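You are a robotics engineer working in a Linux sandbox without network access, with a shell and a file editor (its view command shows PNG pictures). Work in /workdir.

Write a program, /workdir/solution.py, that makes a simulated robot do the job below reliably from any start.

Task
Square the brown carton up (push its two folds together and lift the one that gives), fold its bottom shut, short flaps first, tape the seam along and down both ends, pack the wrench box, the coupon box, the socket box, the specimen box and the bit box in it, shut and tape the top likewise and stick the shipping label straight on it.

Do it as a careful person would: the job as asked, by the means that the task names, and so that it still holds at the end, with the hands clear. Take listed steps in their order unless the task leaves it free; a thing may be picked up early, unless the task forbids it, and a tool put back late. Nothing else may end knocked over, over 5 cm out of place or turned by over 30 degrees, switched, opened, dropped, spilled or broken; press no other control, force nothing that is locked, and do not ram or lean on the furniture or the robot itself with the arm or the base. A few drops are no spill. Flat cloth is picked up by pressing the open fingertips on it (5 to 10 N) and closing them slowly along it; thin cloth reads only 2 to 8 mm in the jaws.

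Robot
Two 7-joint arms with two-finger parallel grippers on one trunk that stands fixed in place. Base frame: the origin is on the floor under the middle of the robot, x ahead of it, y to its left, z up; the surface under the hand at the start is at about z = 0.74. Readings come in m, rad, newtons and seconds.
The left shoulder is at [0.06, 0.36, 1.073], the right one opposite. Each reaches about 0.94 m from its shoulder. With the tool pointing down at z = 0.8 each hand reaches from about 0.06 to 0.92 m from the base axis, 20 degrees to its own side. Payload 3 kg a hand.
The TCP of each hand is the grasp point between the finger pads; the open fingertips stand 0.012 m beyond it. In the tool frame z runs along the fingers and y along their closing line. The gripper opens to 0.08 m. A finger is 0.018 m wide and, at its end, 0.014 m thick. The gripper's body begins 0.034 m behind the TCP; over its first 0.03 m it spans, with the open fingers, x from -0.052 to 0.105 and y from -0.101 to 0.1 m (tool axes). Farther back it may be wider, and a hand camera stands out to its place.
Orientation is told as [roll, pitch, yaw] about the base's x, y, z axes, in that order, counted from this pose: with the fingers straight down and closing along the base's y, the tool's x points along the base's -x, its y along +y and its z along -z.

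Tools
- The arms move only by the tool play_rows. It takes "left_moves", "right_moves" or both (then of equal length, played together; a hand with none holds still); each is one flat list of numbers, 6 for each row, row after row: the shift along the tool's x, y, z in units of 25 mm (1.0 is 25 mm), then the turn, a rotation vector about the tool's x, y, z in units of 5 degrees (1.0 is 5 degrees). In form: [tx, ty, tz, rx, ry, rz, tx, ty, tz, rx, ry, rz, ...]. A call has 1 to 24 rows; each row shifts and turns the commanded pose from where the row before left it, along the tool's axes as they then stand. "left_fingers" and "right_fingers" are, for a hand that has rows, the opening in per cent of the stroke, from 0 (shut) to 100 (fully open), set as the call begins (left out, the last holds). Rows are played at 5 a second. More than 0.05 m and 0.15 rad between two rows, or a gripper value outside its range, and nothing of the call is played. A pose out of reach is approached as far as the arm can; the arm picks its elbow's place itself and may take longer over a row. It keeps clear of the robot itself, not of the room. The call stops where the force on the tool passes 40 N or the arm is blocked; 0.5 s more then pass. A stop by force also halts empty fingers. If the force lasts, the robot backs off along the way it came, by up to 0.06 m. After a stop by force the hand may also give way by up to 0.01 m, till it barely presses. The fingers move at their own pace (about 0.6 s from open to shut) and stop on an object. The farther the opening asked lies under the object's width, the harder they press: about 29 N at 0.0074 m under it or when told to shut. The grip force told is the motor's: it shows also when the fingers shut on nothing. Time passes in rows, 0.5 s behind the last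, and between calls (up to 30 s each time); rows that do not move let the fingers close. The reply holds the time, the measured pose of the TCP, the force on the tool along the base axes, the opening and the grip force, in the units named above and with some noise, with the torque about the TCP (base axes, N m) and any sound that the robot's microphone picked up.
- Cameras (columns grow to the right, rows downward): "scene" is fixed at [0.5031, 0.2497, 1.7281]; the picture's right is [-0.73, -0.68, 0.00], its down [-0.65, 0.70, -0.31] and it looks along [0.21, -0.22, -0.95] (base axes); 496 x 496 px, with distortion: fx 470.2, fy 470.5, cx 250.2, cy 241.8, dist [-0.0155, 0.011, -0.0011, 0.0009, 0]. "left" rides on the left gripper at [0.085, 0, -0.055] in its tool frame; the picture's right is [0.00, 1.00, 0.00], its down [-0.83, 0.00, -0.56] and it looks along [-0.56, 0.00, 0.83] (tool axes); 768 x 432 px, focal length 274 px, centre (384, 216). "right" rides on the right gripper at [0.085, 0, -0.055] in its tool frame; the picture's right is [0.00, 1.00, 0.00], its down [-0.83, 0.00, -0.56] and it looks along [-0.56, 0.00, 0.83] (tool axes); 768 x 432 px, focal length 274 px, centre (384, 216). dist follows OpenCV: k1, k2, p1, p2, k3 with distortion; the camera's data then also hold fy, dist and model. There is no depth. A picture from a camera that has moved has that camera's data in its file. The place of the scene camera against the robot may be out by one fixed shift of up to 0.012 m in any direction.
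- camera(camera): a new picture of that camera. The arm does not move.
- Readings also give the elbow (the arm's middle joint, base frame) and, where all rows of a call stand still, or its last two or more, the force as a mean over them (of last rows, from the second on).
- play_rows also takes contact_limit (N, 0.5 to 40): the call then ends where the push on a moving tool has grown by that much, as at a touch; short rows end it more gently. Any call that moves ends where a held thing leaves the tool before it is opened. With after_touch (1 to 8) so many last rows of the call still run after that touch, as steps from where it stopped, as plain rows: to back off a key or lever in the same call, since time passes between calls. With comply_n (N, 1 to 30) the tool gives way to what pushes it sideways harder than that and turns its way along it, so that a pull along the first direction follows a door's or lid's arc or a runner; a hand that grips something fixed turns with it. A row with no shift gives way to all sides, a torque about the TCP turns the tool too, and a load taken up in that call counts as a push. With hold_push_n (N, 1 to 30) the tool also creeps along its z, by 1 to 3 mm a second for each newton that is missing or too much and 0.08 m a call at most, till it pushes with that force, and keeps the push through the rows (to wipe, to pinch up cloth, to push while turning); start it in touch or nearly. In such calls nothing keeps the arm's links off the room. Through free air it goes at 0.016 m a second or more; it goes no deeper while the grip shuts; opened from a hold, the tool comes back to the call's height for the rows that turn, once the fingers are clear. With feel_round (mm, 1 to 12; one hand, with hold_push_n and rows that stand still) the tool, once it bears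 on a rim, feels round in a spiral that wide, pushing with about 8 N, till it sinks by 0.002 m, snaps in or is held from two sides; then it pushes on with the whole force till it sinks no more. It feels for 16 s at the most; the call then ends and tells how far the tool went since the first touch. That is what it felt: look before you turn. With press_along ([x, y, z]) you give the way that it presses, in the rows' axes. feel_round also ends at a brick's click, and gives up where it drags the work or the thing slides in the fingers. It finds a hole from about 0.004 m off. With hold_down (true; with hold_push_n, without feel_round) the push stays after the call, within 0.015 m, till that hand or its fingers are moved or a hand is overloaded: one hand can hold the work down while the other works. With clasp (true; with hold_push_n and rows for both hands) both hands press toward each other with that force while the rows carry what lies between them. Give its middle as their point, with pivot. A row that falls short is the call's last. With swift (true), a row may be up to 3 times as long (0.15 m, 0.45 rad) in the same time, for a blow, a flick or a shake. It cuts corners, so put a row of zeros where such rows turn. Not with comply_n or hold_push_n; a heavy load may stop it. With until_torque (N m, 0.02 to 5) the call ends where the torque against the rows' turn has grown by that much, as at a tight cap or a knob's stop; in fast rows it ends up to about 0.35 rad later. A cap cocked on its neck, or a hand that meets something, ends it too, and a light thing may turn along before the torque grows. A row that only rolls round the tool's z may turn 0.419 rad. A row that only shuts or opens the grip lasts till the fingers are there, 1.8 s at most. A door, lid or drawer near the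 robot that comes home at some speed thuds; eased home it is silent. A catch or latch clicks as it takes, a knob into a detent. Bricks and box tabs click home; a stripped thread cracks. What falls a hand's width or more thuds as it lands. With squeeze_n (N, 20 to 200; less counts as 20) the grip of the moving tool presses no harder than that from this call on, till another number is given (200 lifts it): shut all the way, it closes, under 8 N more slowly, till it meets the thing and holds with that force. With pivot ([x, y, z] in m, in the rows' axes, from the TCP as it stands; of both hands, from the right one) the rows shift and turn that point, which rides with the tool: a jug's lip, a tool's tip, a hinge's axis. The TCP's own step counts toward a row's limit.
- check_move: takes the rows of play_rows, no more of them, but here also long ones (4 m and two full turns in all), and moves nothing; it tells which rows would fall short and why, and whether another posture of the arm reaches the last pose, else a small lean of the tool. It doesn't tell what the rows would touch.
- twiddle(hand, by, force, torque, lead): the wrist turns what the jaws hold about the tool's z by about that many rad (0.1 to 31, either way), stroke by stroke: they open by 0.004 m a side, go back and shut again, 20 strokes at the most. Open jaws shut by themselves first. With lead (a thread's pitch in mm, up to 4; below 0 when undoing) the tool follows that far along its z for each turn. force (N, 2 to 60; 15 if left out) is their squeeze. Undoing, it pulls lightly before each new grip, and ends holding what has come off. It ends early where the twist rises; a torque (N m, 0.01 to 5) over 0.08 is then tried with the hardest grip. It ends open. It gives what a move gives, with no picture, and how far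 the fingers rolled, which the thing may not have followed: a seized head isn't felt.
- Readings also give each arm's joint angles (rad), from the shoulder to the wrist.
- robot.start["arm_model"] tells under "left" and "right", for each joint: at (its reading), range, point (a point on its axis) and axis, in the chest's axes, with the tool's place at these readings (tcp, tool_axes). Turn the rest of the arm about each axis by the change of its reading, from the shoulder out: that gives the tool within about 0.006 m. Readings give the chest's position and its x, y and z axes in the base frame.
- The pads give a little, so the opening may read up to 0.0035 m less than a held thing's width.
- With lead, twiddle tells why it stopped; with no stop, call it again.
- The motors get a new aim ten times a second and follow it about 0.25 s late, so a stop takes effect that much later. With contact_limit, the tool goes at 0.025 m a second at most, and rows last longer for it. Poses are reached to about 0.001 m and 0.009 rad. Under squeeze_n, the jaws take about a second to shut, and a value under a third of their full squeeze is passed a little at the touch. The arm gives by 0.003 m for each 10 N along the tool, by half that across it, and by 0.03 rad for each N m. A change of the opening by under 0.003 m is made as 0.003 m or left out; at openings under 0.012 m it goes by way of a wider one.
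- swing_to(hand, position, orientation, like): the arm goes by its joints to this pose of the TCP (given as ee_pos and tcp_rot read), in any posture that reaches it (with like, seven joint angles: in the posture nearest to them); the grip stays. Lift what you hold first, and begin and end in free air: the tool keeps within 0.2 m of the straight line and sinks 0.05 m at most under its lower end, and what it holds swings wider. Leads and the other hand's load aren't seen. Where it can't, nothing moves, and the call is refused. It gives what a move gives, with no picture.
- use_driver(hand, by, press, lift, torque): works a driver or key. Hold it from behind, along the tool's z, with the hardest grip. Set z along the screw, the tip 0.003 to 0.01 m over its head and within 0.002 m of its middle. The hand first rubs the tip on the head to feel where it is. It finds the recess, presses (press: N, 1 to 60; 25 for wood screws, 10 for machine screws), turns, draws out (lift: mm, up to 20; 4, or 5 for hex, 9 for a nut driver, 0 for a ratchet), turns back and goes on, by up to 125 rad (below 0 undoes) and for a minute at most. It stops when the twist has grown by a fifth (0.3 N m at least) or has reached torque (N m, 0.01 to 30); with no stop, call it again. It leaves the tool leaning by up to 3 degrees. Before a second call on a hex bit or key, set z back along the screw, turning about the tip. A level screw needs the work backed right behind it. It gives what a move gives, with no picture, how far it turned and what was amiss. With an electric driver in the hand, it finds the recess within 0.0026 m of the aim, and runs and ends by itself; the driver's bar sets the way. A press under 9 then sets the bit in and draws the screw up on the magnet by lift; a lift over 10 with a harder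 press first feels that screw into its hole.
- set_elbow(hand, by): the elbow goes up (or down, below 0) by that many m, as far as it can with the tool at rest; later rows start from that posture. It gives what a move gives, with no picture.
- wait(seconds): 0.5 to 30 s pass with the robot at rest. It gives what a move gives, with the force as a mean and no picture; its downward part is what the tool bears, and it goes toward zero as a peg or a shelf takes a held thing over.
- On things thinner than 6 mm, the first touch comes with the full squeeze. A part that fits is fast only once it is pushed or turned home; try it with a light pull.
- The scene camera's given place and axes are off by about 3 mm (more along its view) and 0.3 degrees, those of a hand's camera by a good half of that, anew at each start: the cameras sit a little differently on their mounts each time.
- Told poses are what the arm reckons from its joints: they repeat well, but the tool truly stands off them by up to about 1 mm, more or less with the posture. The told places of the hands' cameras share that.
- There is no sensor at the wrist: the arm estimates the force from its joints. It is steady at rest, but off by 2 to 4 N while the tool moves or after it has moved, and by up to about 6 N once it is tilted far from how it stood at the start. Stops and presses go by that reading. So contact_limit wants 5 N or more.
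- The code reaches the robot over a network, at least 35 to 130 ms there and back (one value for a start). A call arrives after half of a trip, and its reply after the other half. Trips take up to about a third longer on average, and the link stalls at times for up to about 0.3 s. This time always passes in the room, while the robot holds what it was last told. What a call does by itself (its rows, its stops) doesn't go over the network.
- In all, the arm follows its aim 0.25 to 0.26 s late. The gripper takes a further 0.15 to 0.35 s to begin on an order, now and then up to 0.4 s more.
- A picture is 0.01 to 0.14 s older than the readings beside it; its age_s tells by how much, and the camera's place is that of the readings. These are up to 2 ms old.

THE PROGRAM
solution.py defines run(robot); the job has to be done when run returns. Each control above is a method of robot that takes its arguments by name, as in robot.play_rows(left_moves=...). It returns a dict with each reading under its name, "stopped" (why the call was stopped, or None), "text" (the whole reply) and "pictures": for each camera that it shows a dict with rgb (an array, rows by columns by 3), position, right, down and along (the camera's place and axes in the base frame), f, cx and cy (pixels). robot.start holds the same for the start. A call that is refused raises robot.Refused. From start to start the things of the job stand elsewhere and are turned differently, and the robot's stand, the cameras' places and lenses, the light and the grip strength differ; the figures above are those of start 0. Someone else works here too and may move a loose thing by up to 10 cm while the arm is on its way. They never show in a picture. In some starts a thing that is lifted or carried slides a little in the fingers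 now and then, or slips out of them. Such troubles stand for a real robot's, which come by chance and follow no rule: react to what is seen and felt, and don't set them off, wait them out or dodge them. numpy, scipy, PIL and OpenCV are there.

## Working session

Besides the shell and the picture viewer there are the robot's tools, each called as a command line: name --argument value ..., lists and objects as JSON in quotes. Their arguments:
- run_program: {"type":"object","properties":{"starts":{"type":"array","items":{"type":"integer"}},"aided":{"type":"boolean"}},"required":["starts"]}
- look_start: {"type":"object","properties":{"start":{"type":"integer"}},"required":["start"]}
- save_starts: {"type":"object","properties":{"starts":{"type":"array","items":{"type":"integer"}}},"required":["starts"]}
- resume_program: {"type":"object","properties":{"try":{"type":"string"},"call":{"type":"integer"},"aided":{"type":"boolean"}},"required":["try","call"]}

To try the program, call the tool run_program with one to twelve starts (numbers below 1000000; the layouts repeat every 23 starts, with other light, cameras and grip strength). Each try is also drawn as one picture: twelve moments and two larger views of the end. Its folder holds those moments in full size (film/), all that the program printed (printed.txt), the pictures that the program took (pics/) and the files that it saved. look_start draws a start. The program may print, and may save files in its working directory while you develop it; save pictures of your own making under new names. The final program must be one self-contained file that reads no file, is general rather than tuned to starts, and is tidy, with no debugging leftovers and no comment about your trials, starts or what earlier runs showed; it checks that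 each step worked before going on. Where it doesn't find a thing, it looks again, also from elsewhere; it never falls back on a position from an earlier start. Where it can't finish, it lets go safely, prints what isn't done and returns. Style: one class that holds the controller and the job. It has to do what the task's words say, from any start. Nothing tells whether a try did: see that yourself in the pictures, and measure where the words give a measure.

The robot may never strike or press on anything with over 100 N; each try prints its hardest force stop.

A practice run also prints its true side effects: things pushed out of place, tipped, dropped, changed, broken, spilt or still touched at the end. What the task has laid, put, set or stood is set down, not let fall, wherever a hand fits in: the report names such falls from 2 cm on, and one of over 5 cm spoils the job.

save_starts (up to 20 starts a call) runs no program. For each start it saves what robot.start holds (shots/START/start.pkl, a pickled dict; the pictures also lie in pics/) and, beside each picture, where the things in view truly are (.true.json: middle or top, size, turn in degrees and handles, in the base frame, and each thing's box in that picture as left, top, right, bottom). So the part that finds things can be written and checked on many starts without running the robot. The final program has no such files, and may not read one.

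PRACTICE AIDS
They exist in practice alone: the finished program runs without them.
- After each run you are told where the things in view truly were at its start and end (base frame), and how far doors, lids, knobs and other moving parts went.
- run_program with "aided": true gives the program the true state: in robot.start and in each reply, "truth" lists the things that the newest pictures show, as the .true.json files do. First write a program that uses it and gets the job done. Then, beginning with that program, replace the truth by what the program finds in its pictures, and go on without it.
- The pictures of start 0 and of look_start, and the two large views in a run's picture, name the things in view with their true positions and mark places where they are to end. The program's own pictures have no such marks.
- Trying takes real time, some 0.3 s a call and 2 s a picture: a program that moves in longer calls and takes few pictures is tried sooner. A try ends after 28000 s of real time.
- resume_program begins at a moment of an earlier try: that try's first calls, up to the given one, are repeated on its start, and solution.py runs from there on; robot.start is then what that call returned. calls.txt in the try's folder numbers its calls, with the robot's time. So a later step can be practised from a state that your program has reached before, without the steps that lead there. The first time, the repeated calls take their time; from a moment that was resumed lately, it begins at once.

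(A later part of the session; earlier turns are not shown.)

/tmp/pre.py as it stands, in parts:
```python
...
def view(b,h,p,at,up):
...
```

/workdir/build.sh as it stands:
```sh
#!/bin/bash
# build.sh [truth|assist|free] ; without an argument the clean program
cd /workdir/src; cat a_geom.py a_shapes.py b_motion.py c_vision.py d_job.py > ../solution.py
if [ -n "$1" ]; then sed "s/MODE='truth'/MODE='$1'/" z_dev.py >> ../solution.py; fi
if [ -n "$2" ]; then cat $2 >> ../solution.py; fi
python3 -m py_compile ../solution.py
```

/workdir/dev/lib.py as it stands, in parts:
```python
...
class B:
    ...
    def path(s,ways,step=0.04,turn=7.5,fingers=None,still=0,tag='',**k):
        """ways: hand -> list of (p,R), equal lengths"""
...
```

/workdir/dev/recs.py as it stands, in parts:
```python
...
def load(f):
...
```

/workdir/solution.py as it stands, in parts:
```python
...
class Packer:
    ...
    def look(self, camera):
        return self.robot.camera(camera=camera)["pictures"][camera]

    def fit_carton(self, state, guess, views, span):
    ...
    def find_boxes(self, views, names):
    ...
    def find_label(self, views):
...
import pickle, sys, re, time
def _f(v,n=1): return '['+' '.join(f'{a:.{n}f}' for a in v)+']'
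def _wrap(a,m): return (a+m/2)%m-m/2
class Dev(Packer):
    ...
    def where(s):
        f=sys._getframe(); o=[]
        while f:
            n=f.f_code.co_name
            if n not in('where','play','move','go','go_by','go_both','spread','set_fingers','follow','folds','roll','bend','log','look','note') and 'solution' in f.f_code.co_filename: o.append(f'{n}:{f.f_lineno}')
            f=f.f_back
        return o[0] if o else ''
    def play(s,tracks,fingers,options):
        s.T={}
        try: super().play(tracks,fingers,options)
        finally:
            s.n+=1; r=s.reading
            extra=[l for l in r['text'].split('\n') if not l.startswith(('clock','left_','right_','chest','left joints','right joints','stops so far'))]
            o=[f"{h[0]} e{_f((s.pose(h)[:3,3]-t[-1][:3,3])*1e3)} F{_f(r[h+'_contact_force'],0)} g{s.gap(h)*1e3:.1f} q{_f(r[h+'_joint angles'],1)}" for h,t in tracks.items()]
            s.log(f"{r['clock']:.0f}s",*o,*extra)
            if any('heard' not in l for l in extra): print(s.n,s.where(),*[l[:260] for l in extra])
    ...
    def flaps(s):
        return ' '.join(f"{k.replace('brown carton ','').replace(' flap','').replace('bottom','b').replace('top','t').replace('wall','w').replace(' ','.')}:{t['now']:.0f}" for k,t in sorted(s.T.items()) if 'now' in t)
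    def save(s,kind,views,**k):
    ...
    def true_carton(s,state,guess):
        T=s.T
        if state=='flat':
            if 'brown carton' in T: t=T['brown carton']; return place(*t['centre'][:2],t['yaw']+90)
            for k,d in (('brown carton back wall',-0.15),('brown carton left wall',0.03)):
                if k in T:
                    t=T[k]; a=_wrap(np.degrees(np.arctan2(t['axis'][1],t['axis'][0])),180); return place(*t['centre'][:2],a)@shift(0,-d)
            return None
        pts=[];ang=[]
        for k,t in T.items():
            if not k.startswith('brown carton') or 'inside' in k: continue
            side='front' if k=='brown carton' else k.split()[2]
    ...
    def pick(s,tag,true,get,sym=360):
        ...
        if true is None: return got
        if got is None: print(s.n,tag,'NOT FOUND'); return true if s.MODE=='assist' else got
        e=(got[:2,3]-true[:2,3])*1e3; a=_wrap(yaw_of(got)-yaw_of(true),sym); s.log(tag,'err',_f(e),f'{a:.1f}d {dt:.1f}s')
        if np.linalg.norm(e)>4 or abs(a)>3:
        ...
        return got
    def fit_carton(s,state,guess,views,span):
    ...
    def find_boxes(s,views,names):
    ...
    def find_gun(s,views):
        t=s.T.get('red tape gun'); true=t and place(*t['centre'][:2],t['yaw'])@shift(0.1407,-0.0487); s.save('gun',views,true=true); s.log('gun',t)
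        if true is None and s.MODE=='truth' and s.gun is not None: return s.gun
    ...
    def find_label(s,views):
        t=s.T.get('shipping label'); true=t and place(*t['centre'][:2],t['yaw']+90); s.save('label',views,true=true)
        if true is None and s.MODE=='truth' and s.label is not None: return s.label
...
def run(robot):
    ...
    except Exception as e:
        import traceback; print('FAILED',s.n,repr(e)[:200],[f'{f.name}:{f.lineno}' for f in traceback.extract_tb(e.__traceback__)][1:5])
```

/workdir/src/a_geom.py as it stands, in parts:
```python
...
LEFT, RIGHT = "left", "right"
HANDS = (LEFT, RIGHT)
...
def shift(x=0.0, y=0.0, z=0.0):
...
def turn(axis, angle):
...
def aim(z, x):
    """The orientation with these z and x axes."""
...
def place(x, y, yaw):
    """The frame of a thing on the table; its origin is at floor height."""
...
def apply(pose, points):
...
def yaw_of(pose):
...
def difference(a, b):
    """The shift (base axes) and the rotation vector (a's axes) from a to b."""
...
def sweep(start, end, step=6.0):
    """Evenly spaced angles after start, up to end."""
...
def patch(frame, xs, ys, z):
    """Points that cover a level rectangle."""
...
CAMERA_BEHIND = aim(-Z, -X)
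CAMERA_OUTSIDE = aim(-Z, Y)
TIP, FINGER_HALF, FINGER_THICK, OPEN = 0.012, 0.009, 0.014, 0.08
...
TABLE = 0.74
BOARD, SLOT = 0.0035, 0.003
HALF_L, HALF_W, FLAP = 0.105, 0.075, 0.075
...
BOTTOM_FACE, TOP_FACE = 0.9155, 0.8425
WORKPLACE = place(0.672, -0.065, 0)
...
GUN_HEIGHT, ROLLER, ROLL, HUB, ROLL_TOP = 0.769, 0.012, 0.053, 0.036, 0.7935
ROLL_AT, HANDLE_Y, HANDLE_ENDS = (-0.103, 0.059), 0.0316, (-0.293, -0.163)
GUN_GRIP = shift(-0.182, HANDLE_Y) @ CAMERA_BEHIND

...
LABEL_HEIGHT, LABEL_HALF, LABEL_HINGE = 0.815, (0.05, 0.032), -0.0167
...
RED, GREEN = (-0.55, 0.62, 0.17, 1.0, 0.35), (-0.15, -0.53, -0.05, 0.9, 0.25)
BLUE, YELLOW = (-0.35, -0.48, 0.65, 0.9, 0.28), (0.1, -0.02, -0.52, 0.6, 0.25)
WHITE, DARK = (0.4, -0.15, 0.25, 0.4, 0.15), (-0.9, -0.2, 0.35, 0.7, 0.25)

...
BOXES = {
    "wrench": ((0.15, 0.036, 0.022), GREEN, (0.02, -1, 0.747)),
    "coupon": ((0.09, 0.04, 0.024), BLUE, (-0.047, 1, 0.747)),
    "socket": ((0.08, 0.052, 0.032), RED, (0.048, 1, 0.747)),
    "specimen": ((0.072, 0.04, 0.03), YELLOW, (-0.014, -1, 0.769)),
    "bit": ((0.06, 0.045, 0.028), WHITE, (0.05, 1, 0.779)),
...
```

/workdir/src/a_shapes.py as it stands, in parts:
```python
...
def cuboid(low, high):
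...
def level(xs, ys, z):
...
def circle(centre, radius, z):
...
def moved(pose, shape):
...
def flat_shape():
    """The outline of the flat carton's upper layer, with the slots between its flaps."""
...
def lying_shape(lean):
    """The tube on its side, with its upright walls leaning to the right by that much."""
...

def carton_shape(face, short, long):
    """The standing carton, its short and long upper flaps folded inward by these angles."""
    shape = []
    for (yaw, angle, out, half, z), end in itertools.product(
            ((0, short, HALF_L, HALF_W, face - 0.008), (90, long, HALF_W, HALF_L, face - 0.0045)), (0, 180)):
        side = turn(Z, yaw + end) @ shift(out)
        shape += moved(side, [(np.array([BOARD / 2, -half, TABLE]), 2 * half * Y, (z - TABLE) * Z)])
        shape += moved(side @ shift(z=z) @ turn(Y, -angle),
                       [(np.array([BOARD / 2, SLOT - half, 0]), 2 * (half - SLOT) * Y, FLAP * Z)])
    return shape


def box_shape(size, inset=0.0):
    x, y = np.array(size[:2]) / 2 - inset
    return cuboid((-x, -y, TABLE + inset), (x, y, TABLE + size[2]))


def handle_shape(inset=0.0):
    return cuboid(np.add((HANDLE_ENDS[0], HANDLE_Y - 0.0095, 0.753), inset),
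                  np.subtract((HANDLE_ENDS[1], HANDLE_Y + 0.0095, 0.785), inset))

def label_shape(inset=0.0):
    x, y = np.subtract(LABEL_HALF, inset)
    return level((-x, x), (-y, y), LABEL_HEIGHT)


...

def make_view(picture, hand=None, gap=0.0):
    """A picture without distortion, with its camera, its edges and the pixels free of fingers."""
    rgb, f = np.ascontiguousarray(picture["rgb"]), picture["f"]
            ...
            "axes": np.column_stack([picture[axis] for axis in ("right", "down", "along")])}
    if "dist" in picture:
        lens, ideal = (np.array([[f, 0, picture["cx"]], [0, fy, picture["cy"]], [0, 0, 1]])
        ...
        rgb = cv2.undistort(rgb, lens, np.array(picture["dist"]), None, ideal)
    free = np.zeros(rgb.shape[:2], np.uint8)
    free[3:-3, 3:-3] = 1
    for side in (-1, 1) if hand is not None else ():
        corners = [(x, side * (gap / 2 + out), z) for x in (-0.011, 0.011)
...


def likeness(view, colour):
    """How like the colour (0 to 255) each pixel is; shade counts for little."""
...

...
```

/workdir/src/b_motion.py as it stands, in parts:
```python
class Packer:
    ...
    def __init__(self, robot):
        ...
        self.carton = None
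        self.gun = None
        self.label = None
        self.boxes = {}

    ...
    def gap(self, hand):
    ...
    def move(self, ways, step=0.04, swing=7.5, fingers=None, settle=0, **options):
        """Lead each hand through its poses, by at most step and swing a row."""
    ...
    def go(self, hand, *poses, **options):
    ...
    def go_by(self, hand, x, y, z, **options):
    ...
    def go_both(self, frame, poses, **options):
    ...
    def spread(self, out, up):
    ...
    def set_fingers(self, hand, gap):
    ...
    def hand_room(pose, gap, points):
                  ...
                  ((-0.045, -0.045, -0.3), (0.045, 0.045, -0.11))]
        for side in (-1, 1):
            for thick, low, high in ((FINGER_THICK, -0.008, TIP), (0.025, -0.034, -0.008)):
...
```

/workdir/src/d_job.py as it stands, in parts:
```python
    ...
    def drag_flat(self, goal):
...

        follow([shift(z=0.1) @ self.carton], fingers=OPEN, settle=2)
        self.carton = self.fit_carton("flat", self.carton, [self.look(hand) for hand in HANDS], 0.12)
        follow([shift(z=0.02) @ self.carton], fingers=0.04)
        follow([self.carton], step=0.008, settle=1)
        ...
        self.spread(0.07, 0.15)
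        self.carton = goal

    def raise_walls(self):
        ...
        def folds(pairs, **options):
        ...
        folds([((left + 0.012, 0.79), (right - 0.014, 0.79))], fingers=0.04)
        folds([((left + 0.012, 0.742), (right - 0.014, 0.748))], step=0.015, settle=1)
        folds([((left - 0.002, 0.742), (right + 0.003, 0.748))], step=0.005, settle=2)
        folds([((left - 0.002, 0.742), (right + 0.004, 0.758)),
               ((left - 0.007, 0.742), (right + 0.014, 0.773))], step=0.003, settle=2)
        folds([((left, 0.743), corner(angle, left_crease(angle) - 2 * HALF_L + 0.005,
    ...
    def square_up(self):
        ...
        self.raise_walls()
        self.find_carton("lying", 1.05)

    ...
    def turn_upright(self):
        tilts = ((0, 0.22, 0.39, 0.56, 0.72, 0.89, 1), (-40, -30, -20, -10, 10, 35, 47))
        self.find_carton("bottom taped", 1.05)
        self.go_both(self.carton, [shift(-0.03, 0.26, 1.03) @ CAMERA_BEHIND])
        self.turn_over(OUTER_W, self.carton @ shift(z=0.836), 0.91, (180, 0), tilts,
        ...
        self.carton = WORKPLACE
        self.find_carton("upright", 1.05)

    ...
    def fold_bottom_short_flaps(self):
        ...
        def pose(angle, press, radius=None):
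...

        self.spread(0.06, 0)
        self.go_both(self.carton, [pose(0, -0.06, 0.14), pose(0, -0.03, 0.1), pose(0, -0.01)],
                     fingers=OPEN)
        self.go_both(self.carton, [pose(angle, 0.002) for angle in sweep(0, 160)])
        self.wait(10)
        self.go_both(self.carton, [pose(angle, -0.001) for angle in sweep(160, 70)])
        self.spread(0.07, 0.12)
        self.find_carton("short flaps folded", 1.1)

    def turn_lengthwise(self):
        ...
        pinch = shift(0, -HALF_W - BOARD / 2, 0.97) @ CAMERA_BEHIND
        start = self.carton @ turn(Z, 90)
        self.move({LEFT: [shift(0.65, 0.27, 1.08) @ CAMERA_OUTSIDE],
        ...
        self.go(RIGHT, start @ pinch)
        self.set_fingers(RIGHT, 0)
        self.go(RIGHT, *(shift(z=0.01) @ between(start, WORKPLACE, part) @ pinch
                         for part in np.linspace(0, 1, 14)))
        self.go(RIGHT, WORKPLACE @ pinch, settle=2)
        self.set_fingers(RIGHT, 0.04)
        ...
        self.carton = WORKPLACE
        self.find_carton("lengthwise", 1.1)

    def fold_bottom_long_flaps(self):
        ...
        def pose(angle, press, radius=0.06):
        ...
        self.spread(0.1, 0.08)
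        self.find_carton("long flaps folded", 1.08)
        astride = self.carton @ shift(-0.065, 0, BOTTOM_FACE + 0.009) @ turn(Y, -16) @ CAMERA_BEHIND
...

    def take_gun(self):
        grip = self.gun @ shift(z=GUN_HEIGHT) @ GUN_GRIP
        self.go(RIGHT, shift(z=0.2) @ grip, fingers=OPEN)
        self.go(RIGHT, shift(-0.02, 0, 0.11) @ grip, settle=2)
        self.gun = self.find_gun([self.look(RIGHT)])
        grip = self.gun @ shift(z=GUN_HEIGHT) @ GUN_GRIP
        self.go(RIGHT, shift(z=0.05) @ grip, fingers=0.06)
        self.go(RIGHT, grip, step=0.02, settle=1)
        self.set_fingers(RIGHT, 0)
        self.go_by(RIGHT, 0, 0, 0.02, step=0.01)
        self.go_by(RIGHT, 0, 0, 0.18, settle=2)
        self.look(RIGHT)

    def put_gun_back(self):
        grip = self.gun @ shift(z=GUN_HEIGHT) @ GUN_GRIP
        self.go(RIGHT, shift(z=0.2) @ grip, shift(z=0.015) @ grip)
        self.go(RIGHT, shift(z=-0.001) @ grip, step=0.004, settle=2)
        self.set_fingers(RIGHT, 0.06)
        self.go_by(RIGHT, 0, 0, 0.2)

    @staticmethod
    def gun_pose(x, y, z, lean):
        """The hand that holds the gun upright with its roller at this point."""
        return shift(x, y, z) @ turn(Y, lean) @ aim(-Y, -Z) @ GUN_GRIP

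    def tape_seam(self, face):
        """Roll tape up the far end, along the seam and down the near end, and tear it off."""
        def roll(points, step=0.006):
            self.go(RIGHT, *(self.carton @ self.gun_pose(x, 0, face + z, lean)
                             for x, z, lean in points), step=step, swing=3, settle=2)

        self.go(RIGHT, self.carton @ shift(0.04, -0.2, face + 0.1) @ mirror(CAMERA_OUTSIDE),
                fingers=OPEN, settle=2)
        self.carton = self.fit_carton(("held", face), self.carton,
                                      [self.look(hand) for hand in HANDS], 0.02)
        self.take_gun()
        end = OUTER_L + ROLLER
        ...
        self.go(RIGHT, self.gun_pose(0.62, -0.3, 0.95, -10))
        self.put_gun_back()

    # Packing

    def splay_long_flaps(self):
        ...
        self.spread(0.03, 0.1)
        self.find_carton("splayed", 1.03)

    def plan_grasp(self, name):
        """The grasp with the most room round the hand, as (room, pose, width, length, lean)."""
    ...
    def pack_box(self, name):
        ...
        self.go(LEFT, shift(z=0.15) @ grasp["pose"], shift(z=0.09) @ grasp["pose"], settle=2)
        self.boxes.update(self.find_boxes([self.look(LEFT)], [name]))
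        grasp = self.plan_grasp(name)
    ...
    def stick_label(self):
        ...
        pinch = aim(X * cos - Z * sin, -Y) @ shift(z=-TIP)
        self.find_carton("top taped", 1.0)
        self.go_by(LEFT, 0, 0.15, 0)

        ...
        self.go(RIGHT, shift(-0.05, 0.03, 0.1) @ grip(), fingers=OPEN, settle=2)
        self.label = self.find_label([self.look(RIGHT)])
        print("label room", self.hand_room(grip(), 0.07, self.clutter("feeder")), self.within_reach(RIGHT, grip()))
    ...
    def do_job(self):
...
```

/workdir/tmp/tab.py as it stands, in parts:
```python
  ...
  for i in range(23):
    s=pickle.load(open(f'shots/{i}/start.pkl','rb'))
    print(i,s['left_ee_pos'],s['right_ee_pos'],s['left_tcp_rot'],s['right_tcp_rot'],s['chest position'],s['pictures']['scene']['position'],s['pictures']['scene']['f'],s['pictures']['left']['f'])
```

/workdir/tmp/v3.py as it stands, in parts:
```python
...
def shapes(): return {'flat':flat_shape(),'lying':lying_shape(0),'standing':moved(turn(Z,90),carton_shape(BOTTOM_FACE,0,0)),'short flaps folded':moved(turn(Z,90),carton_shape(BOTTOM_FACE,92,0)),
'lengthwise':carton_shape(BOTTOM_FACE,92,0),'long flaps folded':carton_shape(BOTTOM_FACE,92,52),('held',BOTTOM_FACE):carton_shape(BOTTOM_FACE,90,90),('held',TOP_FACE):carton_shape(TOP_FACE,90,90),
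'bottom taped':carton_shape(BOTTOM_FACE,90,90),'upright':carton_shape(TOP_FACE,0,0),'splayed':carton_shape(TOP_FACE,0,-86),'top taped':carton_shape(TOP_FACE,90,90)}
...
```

```bash
cd /workdir; python3 - <<'E'
import pickle
print({i:[k for c in('left','right') for k in pickle.load(open(f'shots/{i}/start.pkl','rb'))['pictures'][c] if k=='dist'] for i in range(23)})
s=open('src/a_shapes.py').read()
a=s.index('def carton_shape'); b=s.index('def box_shape')
s=s[:a]+'''def carton_shape(face, short, long):
    """The standing carton, its pairs of short and long upper flaps folded inward by these angles."""
    shape = []
    for yaw, angles, out, half, z in ((0, short, HALF_L, HALF_W, face - 0.008),
                                      (90, long, HALF_W, HALF_L, face - 0.0045)):
        wall = np.array([BOARD / 2, -half, TABLE]), 2 * half * Y, (z - TABLE) * Z
        flap = np.array([BOARD / 2, SLOT - half, 0]), 2 * (half - SLOT) * Y, FLAP * Z
        for end, angle in zip((0, 180), np.broadcast_to(angles, 2)):
            side = turn(Z, yaw + end) @ shift(out)
            shape += moved(side, [wall]) + moved(side @ shift(z=z) @ turn(Y, -angle), [flap])
    return shape


def taped_shape(face):
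    return (cuboid((-HALF_L - 0.001, -HALF_W - 0.001, TABLE), (HALF_L + 0.001, HALF_W + 0.001, face - 0.003))
            + level((-HALF_L, HALF_L), (-HALF_TAPE, HALF_TAPE), face - 0.0025))


'''+s[b:]
s=s.replace('''def label_shape(inset=0.0):
    x, y = np.subtract(LABEL_HALF, inset)
    return level((-x, x), (-y, y), LABEL_HEIGHT)
''','''def label_shape(z, inset=0.0):
    x, y = np.subtract(LABEL_HALF, inset)
    return level((-x, x), (-y, y), z)
''')
s=s.replace('def make_view(picture, hand=None, gap=0.0):','def make_view(picture, hand, gap):').replace('(-1, 1) if hand is not None else ():','(-1, 1):')
s=s.replace('''def likeness(''','''def seen_from(frame, view):
    """The view with its camera told in another frame."""
    back = np.linalg.inv(frame)
    return {**view, "eye": apply(back, view["eye"]), "axes": back[:3, :3] @ view["axes"]}


def likeness(''')
open('src/a_shapes.py','w').write(s)
s=open('src/a_geom.py').read()
s=s.replace('GUN_GRIP = shift(-0.182, HANDLE_Y) @ CAMERA_BEHIND','GUN_GRIP = shift(-0.182, HANDLE_Y, GUN_HEIGHT) @ CAMERA_BEHIND\nHALF_TAPE = 0.024')
s=s.replace('WHITE, DARK =','TAPE = (-0.1, 0.2, -0.4, 1.0, 0.25)\nWHITE, DARK =')
open('src/a_geom.py','w').write(s)
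E
cat > src/c_vision.py <<'E'

    # Seeing

    def look(self, hand):
        picture = self.robot.camera(camera=hand)["pictures"][hand]
        return make_view(picture, self.pose(hand), self.gap(hand))

    def search(self, what, hands, see, movers=None):
        """Look with these hands till see finds something in the views, also from elsewhere."""
        for step in (None, (0, 0, 0.05), (-0.06, 0, 0.02), (0.1, 0, 0)):
            if step:
                self.move({hand: [shift(*step) @ self.told[hand]] for hand in movers or hands}, settle=2)
            found = see([self.look(hand) for hand in hands])
            if found:
                return found
        raise RuntimeError(f"{what} is not to be seen")

    def see_carton(self, views, *shapes, span=0.04):
        """Place the carton by the first shape; tell whether it matches better than the others."""
        for reach in ((span, 250 * span), (0.16, 45)):
            frame, (match,) = fit(shapes[0], views, self.carton, *reach)
            if match > 0.16:
                if any(fit(other, views, frame, 0.002, 0.5)[1][0] > match for other in shapes[1:]):
                    return False
                self.carton = frame
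                return True
        return False

    def see_box(self, views, name):
        (length, width, height), colour, _ = BOXES[name]
        for size in ((length, width, height), (length, height, width), (width, height, length)):
            frame, matches = fit(box_shape(size), views, place(0.74, 0.26, 0), 0.22, 90,
                                 [(box_shape(size, 0.004), colour)])
            if np.all(matches > (0.2, 0.3)):
                frame = fit(box_shape(size), views, frame, 0.006, 6, [(box_shape(size, 0.004), colour)])[0]
                self.boxes[name] = frame, size
                return True
        return False

    @staticmethod
    def fit_gun(views, axes, guess, span, turn_span):
        """Fit the gun, turned and shifted by axes, and return the frame of these axes."""
        hub = circle(ROLL_AT, HUB, ROLL_TOP) + circle(ROLL_AT, ROLL, ROLL_TOP)
        red = handle_shape(0.004) + circle(ROLL_AT, HUB - 0.008, ROLL_TOP)
        frame, matches = fit(moved(axes, handle_shape() + hub), views, guess, span, turn_span,
                             [(moved(axes, red), RED)])
        return frame @ axes if np.all(matches > (0.2, 0.55)) else None

    def see_gun(self, views):
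        middle = shift(0.15, -0.04)
        for reach in ((0.16, 45), (0.25, 180)):
            frame = self.fit_gun(views, middle, place(0.72, -0.47, 10), *reach)
            if frame is not None:
                self.gun = frame
                return True
        return False

    def see_gun_in_hand(self, views):
        """Measure how the gun sits between the pads: it can slide and turn only along them."""
        pads = turn(X, -90)
        views = [seen_from(self.pose(RIGHT) @ pads, view) for view in views]
        frame = self.fit_gun(views, np.linalg.inv(GUN_GRIP @ pads), np.eye(4), 0.025, 20)
        if frame is not None:
            self.gun_grip = np.linalg.inv(pads @ frame)
        return frame is not None

    def see_label(self, views):
        feeder = level((-0.02, 0.06), (-0.044, 0.044), LABEL_HEIGHT)
        frame, matches = fit(label_shape(LABEL_HEIGHT), views, place(0.88, -0.33, 0), 0.16, 45,
                             [(label_shape(LABEL_HEIGHT, 0.002), WHITE), (feeder, DARK)])
        if np.all(matches > (0.22, 0.4, 0.2)):
            self.label = frame
            return True
        return False

    def flank(self, height):
        """Hold the open hands to both sides of the carton, their cameras looking at it."""
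        self.go_both(place(*self.carton[:2, 3], 0), [shift(0, 0.16, height) @ CAMERA_OUTSIDE],
                     fingers=OPEN, settle=2)

    def find_carton(self, state, *shapes):
        self.search(f"the carton {state}", HANDS, lambda views: self.see_carton(views, *shapes))

    def survey(self):
        overlook = shift(0.58, 0.24, 1.03) @ turn(Y, -10) @ CAMERA_BEHIND
        self.go_both(np.eye(4), [overlook], fingers=OPEN, settle=2)
        self.carton = place(0.71, -0.01, 0)
        missing = {"the flat carton": lambda views: self.see_carton(views, flat_shape(), span=0.14),
                   "the tape gun": lambda views: self.see_gun(views[1:]),
                   "the label": lambda views: self.see_label(views[1:])}
        for name in BOXES:
            missing[f"the {name} box"] = lambda views, name=name: self.see_box(views[:1], name)

        def see_all(views):
            for what in [what for what, see in missing.items() if see(views)]:
                del missing[what]
            return not missing

        try:
            self.search("something", HANDS, see_all)
        except RuntimeError as trouble:
            raise RuntimeError(f"{', '.join(missing)}: {trouble}") from trouble

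    def clutter(self, without=None):
        """Points on the tops of the things that stand round the carton."""
        parts = [patch(frame, (-length / 2, length / 2), (-width / 2, width / 2), TABLE + height)
                 for name, (frame, (length, width, height)) in self.boxes.items()
                 if name != without]
        roll = patch(np.eye(4), (-ROLL, ROLL), (-ROLL, ROLL), ROLL_TOP + 0.003)
        roll = roll[np.hypot(roll[:, 0], roll[:, 1]) < ROLL + 0.002]
        parts += [apply(self.gun @ shift(*ROLL_AT), roll),
                  patch(self.gun, HANDLE_ENDS, (HANDLE_Y - 0.012, HANDLE_Y + 0.012), 0.788),
                  patch(self.gun, (-0.06, ROLLER), (-ROLLER, 0.025), ROLL_TOP + 0.003)]
        if without != "feeder":
            parts.append(patch(self.label, (-0.026, 0.092), (-0.06, 0.06), LABEL_HEIGHT))
        return np.vstack(parts)
E
python3 - <<'E'
s=open('/workdir/src/d_job.py').read()
def rep(a,b,n=1):
    global s
    assert s.count(a)>=1,a
    s=s.replace(a,b) if n==0 else s.replace(a,b,n)
rep('''self.carton = self.fit_carton("flat", self.carton, [self.look(hand) for hand in HANDS], 0.12)''','self.find_carton("lying flat", flat_shape())',0)
rep('''        folds([((left + 0.012, 0.742), (right - 0.014, 0.748))], step=0.015, settle=1)
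''','''        folds([((left + 0.012, 0.75), (right - 0.014, 0.754))], step=0.015, settle=1)
        folds([((left + 0.012, 0.7425), (right - 0.014, 0.748))], step=0.002, settle=1)
''')
rep('''(left - 0.002, 0.742)''','(left - 0.002, 0.7425)',0); rep('(left - 0.007, 0.742)','(left - 0.007, 0.7425)')
rep('''        self.find_carton("lying", 1.05)''','''        self.flank(1.05)
        self.find_carton("squared up", lying_shape(0), lying_shape(-12), lying_shape(12))''')
rep('''        self.carton = goal
        self.find_carton("standing", 1.1)''','''        self.carton = goal @ turn(Z, 90)
        self.flank(1.1)
        self.find_carton("standing", carton_shape(BOTTOM_FACE, 0, 0))''')
rep('''        self.find_carton("bottom taped", 1.05)
''','')
rep('''        self.find_carton("upright", 1.05)''','''        self.flank(1.05)
        self.find_carton("upright", carton_shape(TOP_FACE, 0, 0))''')
rep('''        self.spread(0.06, 0)
        self.go_both(self.carton, [pose(0, -0.06, 0.14), pose(0, -0.03, 0.1), pose(0, -0.01)],
                     fingers=OPEN)
        self.go_both(self.carton, [pose(angle, 0.002) for angle in sweep(0, 160)])
        self.wait(10)
        self.go_both(self.carton, [pose(angle, -0.001) for angle in sweep(160, 70)])
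        self.spread(0.07, 0.12)
        self.find_carton("short flaps folded", 1.1)''','''        frame = self.carton @ turn(Z, -90)
        self.spread(0.06, 0)
        self.go_both(frame, [pose(0, -0.06, 0.14), pose(0, -0.03, 0.1), pose(0, -0.01)], fingers=OPEN)
        self.go_both(frame, [pose(angle, 0.002) for angle in sweep(0, 160)])
        self.wait(10)
        self.go_both(frame, [pose(angle, -0.001) for angle in sweep(160, 70)])
        self.spread(0.07, 0.12)
        self.flank(1.1)
        self.find_carton("with its short bottom flaps in", *(
            carton_shape(BOTTOM_FACE, angles, 0) for angles in (92, (92, 0), (0, 92))))''')
rep('start = self.carton @ turn(Z, 90)','start = self.carton')
rep('''        self.go(RIGHT, *(shift(z=0.01) @ between''','''        self.go_by(RIGHT, 0, 0, 0.02, step=0.01)
        self.go(RIGHT, *(shift(z=0.02) @ between''')
rep('''        self.go(RIGHT, WORKPLACE @ pinch, settle=2)''','''        self.go(RIGHT, WORKPLACE @ pinch, step=0.007, settle=2)''')
rep('''        self.find_carton("lengthwise", 1.1)''','''        self.flank(1.1)
        self.find_carton("turned lengthwise", carton_shape(BOTTOM_FACE, 92, 0))''')
rep('''        self.find_carton("long flaps folded", 1.08)''','''        self.flank(1.08)
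        self.find_carton("with its long bottom flaps in", *(
            carton_shape(BOTTOM_FACE, 92, angles) for angles in (52, (52, 0), (0, 52))))''')
a=s.index('    def take_gun'); b=s.index('    def tape_seam')
s=s[:a]+'''    def take_gun(self):
        self.go(RIGHT, shift(z=0.2) @ self.gun @ GUN_GRIP, fingers=OPEN)
        self.go(RIGHT, shift(-0.02, 0, 0.11) @ self.gun @ GUN_GRIP, settle=2)
        self.search("the tape gun", [RIGHT], self.see_gun)
        self.go(RIGHT, shift(z=0.05) @ self.gun @ GUN_GRIP, fingers=0.06)
        self.go(RIGHT, self.gun @ GUN_GRIP, step=0.02, settle=1)
        self.set_fingers(RIGHT, 0)
        self.go_by(RIGHT, 0, 0, 0.02, step=0.01)
        self.go_by(RIGHT, 0, 0, 0.18, settle=2)
        self.search("the gun in the hand", [RIGHT], self.see_gun_in_hand)

    def put_gun_back(self):
        grip = self.gun @ self.gun_grip
        self.go(RIGHT, shift(z=0.2) @ grip, shift(z=0.015) @ grip)
        self.go(RIGHT, shift(z=-0.001) @ grip, step=0.004, settle=2)
        self.set_fingers(RIGHT, 0.06)
        self.go_by(RIGHT, 0, 0, 0.2)

    def gun_pose(self, x, y, z, lean):
        """The hand that holds the gun upright with its roller at this point."""
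        return shift(x, y, z) @ turn(Y, lean) @ aim(-Y, -Z) @ shift(z=-GUN_HEIGHT) @ self.gun_grip

    def check_tape(self, face):
        """Look at the seam from both sides, then at the near and the far end."""
        self.flank(face + 0.14)
        self.find_carton("taped shut", taped_shape(face))
        near_end = self.carton @ shift(-0.13, 0.1, face + 0.1) @ turn(Z, 45) @ CAMERA_OUTSIDE
        far_end = self.carton @ shift(0.12, -0.11, face + 0.07) @ turn(Z, -135) @ CAMERA_OUTSIDE
        self.move({LEFT: [near_end], RIGHT: [far_end]}, settle=2)
        views = [self.look(hand) for hand in HANDS]
        self.flank(face + 0.14)

'''+s[b:]
rep('''        self.carton = self.fit_carton(("held", face), self.carton,
                                      [self.look(hand) for hand in HANDS], 0.02)
''','''        self.search("the carton held shut", HANDS, lambda views: self.see_carton(
            views, carton_shape(face, 90, 90), span=0.02), movers=[RIGHT])
''')
rep('''settle=2)
        self.look(RIGHT)
        self.go(RIGHT, self.carton @ self.gun_pose(end + 0.012, 0, face - 0.06''','''settle=2)
        self.search("the gun in the hand", [RIGHT], self.see_gun_in_hand)
        self.go(RIGHT, self.carton @ self.gun_pose(end + 0.012, 0, face - 0.06''')
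rep('''        self.put_gun_back()

    # Packing''','''        self.put_gun_back()
        self.check_tape(face)

    # Packing''')
rep('''        self.find_carton("splayed", 1.03)

    def plan''','''        self.find_splayed()

    def find_splayed(self):
        self.flank(1.03)
        self.find_carton("with its long top flaps spread", *(
            carton_shape(TOP_FACE, 0, angles) for angles in (-86, (-86, 0), (0, -86))))

    def plan''')
rep('''self.boxes.update(self.find_boxes([self.look(LEFT)], [name]))''','''self.search(f"the {name} box", [LEFT], lambda views: self.see_box(views, name))''')
rep('''self.find_carton("splayed", 1.03)''','self.find_splayed()')
rep('''        self.find_carton("top taped", 1.0)
        self.go_by(LEFT, 0, 0.15, 0)''','''        self.go_by(LEFT, 0, 0.15, 0)''')
rep('''self.label = self.find_label([self.look(RIGHT)])''','''self.search("the label", [RIGHT], self.see_label)''')
rep('''        self.find_carton("top taped", 1.0)''','''        self.flank(1.0)
        self.find_carton("taped shut", taped_shape(TOP_FACE))''')
open('/workdir/src/d_job.py','w').write(s)
s=open('/workdir/src/b_motion.py').read()
rep('''        self.gun = None
''','''        self.gun = None
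        self.gun_grip = GUN_GRIP
''')
open('/workdir/src/b_motion.py','w').write(s)
E
cat > src/z_dev.py <<'E'


# ---------------- development wrapper ----------------
import pickle, sys, re, time
def _f(v,n=1): return '['+' '.join(f'{a:.{n}f}' for a in v)+']'
def _wrap(a,m): return (a+m/2)%m-m/2
_fit=fit; _fits=[]
def fit(*a,**k):
    r=_fit(*a,**k); _fits.append(_f(r[1]*100,0)); return r
class Dev(Packer):
    MODE='truth'
    def __init__(s,robot):
        super().__init__(robot); s.T={}; s.n=0; s.rec=0; s.shots=[]
    def where(s):
        f=sys._getframe(); o=[]
        while f:
            n=f.f_code.co_name
            if n not in('where','play','move','go','go_by','go_both','spread','set_fingers','follow','folds','roll','bend','log','look','note','report','search','find_carton','<lambda>','<listcomp>','see_all') and not n.startswith('see_') and 'solution' in f.f_code.co_filename: o.append(f'{n}:{f.f_lineno}')
            f=f.f_back
        return o[0] if o else ''
    def play(s,tracks,fingers,options):
        s.T={}
        try: return super().play(tracks,fingers,options)
        finally:
            s.n+=1; r=s.reading
            extra=[l for l in r['text'].split('\n') if not l.startswith(('clock','left_','right_','chest','left joints','right joints','stops so far'))]
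            o=[f"{h[0]} e{_f((s.pose(h)[:3,3]-t[-1][:3,3])*1e3)} F{_f(r[h+'_contact_force'],0)} g{s.gap(h)*1e3:.1f} q{_f(r[h+'_joint angles'],1)}" for h,t in tracks.items()]
            s.log(f"{r['clock']:.0f}s",*o,*extra)
            if any(('heard' not in l or 'thud' in l) and 'contact' not in l for l in extra): print(s.n,s.where(),*[l[:160] for l in extra])
    def log(s,*a):
        with open('log.txt','a') as f: print(s.n,s.where(),*a,file=f)
    def wait(s,t): super().wait(t); s.n+=1
    def look(s,camera):
        real=s.robot
        class Tap:
            def camera(_,camera):
                r=real.camera(camera=camera); s.n+=1
                s.T.update({t['name']:t for t in r.get('truth') or []}); s.raw=dict(r['pictures'][camera]); return r
        s.robot=Tap()
        try: v=super().look(camera)
        finally: s.robot=real
        s.raw.update(camera=camera,gap=s.gap(camera),hand=s.pose(camera))
        pickle.dump(dict(kind='look',where=s.where(),views=[{**s.raw,'rgb':cv2.imencode('.png',s.raw['rgb'])[1]}],T=s.T,carton=s.carton,gun=s.gun,label=s.label,boxes=s.boxes),open(f'look_{s.n:03d}_{s.where().split(":")[0]}.pkl','wb'))
        s.log('look',camera); return v
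    def flaps(s):
        return ' '.join(f"{k.replace('brown carton ','').replace(' flap','').replace('bottom','b').replace('top','t').replace('wall','w').replace(' ','.')}:{t['now']:.0f}" for k,t in sorted(s.T.items()) if 'now' in t)
    def true_carton(s,flat,lying,guess):
        T=s.T
        if flat:
            if 'brown carton' in T: t=T['brown carton']; return place(*t['centre'][:2],t['yaw']+90)
            for k,d in (('brown carton back wall',-0.15),('brown carton left wall',0.03)):
                if k in T:
                    t=T[k]; a=_wrap(np.degrees(np.arctan2(t['axis'][1],t['axis'][0])),180); return place(*t['centre'][:2],a)@shift(0,-d)
            return None
        pts=[];ang=[]
        for k,t in T.items():
            if not k.startswith('brown carton') or 'inside' in k: continue
            side='front' if k=='brown carton' else k.split()[2]
            if lying and 'flap' in k: continue
            pts.append((side,np.array(t['pivot'] if 'flap' in k else t['centre'])[:2]))
            if 'axis' in t and abs(t['axis'][2])<0.3: ang.append(np.degrees(np.arctan2(t['axis'][1],t['axis'][0])))
            if k=='brown carton': ang.append(t['yaw'])
        if not pts or not ang: return None
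        g=yaw_of(guess); yaw=g+np.mean([_wrap(a-g,90) for a in ang]); W=turn(Z,yaw)[:2,:2]; c=[]
        for side,p in pts:
            d=0.105 if side in('left','right') else 0 if lying else 0.075
            opts=[p-W@(np.array(e)*d) for e in((1,0),(-1,0),(0,1),(0,-1))]
            c.append(min(opts,key=lambda o:np.linalg.norm(o-guess[:2,3])))
        return place(*np.mean(c,0),yaw)
    def report(s,tag,ok,got,true,old=None,sym=360,extra=''):
        o=[tag,'ok' if ok else 'NOT FOUND',*_fits]; _fits.clear(); bad=not ok
        if ok:
            o+=[_f(got[:2,3],3),f'{yaw_of(got):.1f}']
            if old is not None: o+=['moved',_f((got-old)[:2,3]*1e3,0)]
            if true is not None:
                e=(got[:2,3]-true[:2,3])*1e3; a=_wrap(yaw_of(got)-yaw_of(true),sym); o+=['err',_f(e),f'{a:.1f}d']; bad=np.linalg.norm(e)>7 or abs(a)>(8 if sym==180 else 3)
        s.log(*o,extra)
        if bad: print(s.n,s.where(),*o)
        return ok
    def see_carton(s,views,*shapes,**k):
        old=s.carton; _fits.clear(); ok=super().see_carton(views,*shapes,**k)
        return s.report('carton',ok,s.carton,s.true_carton(not shapes[0][0][2].any(),len(shapes[0])==4,s.carton),old,extra=s.flaps())
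    def see_box(s,views,name,*a,**k):
        old=s.boxes.get(name,[None])[0]; _fits.clear(); ok=super().see_box(views,name,*a,**k); t=s.T.get(name+' box')
        return s.report(name,ok,ok and s.boxes[name][0],t and place(*t['centre'][:2],t['yaw']),old,180)
    def see_gun(s,views):
        old=s.gun; _fits.clear(); ok=super().see_gun(views); t=s.T.get('red tape gun')
        return s.report('gun',ok,s.gun,t and place(*t['centre'][:2],t['yaw'])@shift(0.1407,-0.0487),old)
    def see_gun_in_hand(s,views):
        _fits.clear(); ok=super().see_gun_in_hand(views); d,r=difference(GUN_GRIP,s.gun_grip)
        s.log('gun in hand',ok,*_fits,_f(d*1e3),_f(np.degrees(r)),s.T.get('red tape gun'))
        if not ok or np.linalg.norm(d)>0.003 or np.linalg.norm(r)>0.03: print(s.n,'gun in hand',ok,*_fits,_f(d*1e3),_f(np.degrees(r)))
        return ok
    def see_label(s,views):
        old=s.label; _fits.clear(); ok=super().see_label(views); t=s.T.get('shipping label')
        return s.report('label',ok,s.label,t and place(*t['centre'][:2],t['yaw']+90),old)
def run(robot):
    s=Dev(robot)
    try: s.do_job()
    except Exception as e:
        import traceback; print('FAILED',s.n,repr(e)[:200],[f'{f.name}:{f.lineno}' for f in traceback.extract_tb(e.__traceback__)][1:5])
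E
./build.sh dev
cat > tmp/v8.py <<'E'
import sys,time; sys.path.insert(0,'/workdir/dev')
from recs import *
from solution import *
import solution as S, json, os
os.chdir('/workdir/tmp')
class R: start=pickle.load(open('/workdir/shots/9/start.pkl','rb'))
s=Dev(R); s.log=print
for run in ('047_start9','048_start7'):
    r=load(glob.glob(f'/workdir/runs/{run}/rec_001*')[0]); V=[make_view(v,v['hand'],v['gap']) for v in r['views'][:2]]; s.T=r['T']; s.carton=place(0.71,-0.01,0)
    s.see_carton(V,flat_shape(),span=0.14); s.see_gun(V[1:]); s.see_label(V[1:]); s.see_box(V[:1],'specimen')
r=load(glob.glob(f'/workdir/runs/047_start9/rec_014*')[0]); V=views(r); s.T=r['T']; s.carton=r['guess']; s.see_carton(V,taped_shape(BOTTOM_FACE))
for i,sh in (('009',[carton_shape(BOTTOM_FACE,a,0) for a in (92,(92,0),(0,92))]),('008',[carton_shape(BOTTOM_FACE,a,0) for a in (92,(92,0),(0,92))]),('011',[carton_shape(BOTTOM_FACE,92,a) for a in (52,(52,0),(0,52))]),('016',[carton_shape(TOP_FACE,0,a) for a in (-86,(-86,0),(0,-86))])):
    r=load(glob.glob(f'/workdir/runs/047_start9/rec_{i}*')[0]); V=views(r); s.T=r['T']; s.carton=r['guess']@turn(Z,90 if i<'010' else 0); s.see_carton(V,*sh)
E
python3 tmp/v8.py; cat runs/047_start9/calls.txt | grep -n -i camera | sed -n 20,30p; ls runs/047_start9/pics | grep right.png
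```

```text
{0: [], 1: [], 2: [], 3: [], 4: [], 5: [], 6: [], 7: [], 8: [], 9: [], 10: [], 11: [], 12: [], 13: [], 14: [], 15: [], 16: [], 17: [], 18: [], 19: [], 20: [], 21: [], 22: []}
carton ok [23] [0.719 -0.010] -0.1 moved [9 0] err [-1.0 0.0] -0.1d back.b:0 back.t:0 back.w:178 front.b:0 left.b:0 left.t:0 left.w:2
gun ok [33 75] [0.890 -0.499] 9.6 err [-1.4 0.1] -0.4d 
label ok [38 81 41] [0.891 -0.345] 0.0 err [-1.5 0.0] 0.0d 
specimen ok [28 40] [28 40] [0.788 0.194] -86.3 err [-2.0 -1.5] -0.3d 
carton ok [21] [0.686 -0.051] 25.6 moved [-23 -41] err [-3.5 1.5] 0.6d back.b:0 back.t:0 back.w:178 front.b:0 front.t:0 left.b:0 left.t:0 left.w:2
gun ok [28 71] [0.983 -0.537] 8.4 moved [94 -37] 
label ok [32 77 52] [0.874 -0.318] -12.1 moved [-18 27] err [1.5 1.5] -0.1d 
specimen ok [25 43] [25 43] [0.789 0.171] 88.3 moved [1 -22] err [-6.0 0.0] -6.7d 
carton ok [28] [0.675 -0.065] -1.2 moved [-1 1] err [-0.7 -0.0] 0.4d back.b:90 back.w:93 front.b:90 front.t:1 left.b:92 left.w:87 right.b:91 right.w:87
carton ok [26] [24] [24] [0.668 -0.060] 90.2 moved [-1 -0] err [-0.6 -0.5] 0.5d back.b:0 back.w:90 front.b:0 left.b:92 left.t:0 left.w:90 right.b:92 right.w:90
carton NOT FOUND [20] [22] back.b:0 back.w:89 front.b:0 left.b:0 left.t:0 left.w:91 right.b:-0 right.w:91
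0  carton NOT FOUND [20] [22]
carton ok [24] [20] [21] [0.674 -0.066] -1.6 moved [-1 -1] err [-0.8 0.0] 0.3d back.b:52 back.t:1 back.w:93 front.b:52 left.b:92 left.w:87 right.b:92 right.w:87
carton ok [22] [20] [20] [0.672 -0.064] 2.1 moved [-2 1] err [-1.5 0.7] 0.2d back.b:90 back.t:-85 back.w:93 front.t:-88 left.t:0 left.w:87 right.t:0 right.w:87
81:81 155.8 s camera
87:87 165.0 s camera
90:90 172.4 s camera
113:113 231.7 s camera
114:114 231.8 s camera
127:127 260.2 s camera
128:128 260.3 s camera
135:135 283.5 s camera
136:136 283.6 s camera
140:140 291.3 s camera
148:148 305.7 s camera
000_right.png
003_right.png
007_right.png
017_right.png
038_right.png
053_right.png
067_right.png
081_right.png
091_right.png
098_right.png
102_right.png
109_right.png
113_right.png
142_right.png
158_right.png
167_right.png
254_right.png
279_right.png
282_right.png
```

```bash
cd /workdir; python3 - <<'E'
s=open('src/a_shapes.py').read()
a=s.index('    if "dist" in picture'); b=s.index('    free = np.zeros')
s=s[:a]+s[b:]
s=s.replace('"""A picture without distortion, with its camera','"""A hand\'s picture with its camera')
open('src/a_shapes.py','w').write(s)
E
./build.sh dev
```

```text
(no output)
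```

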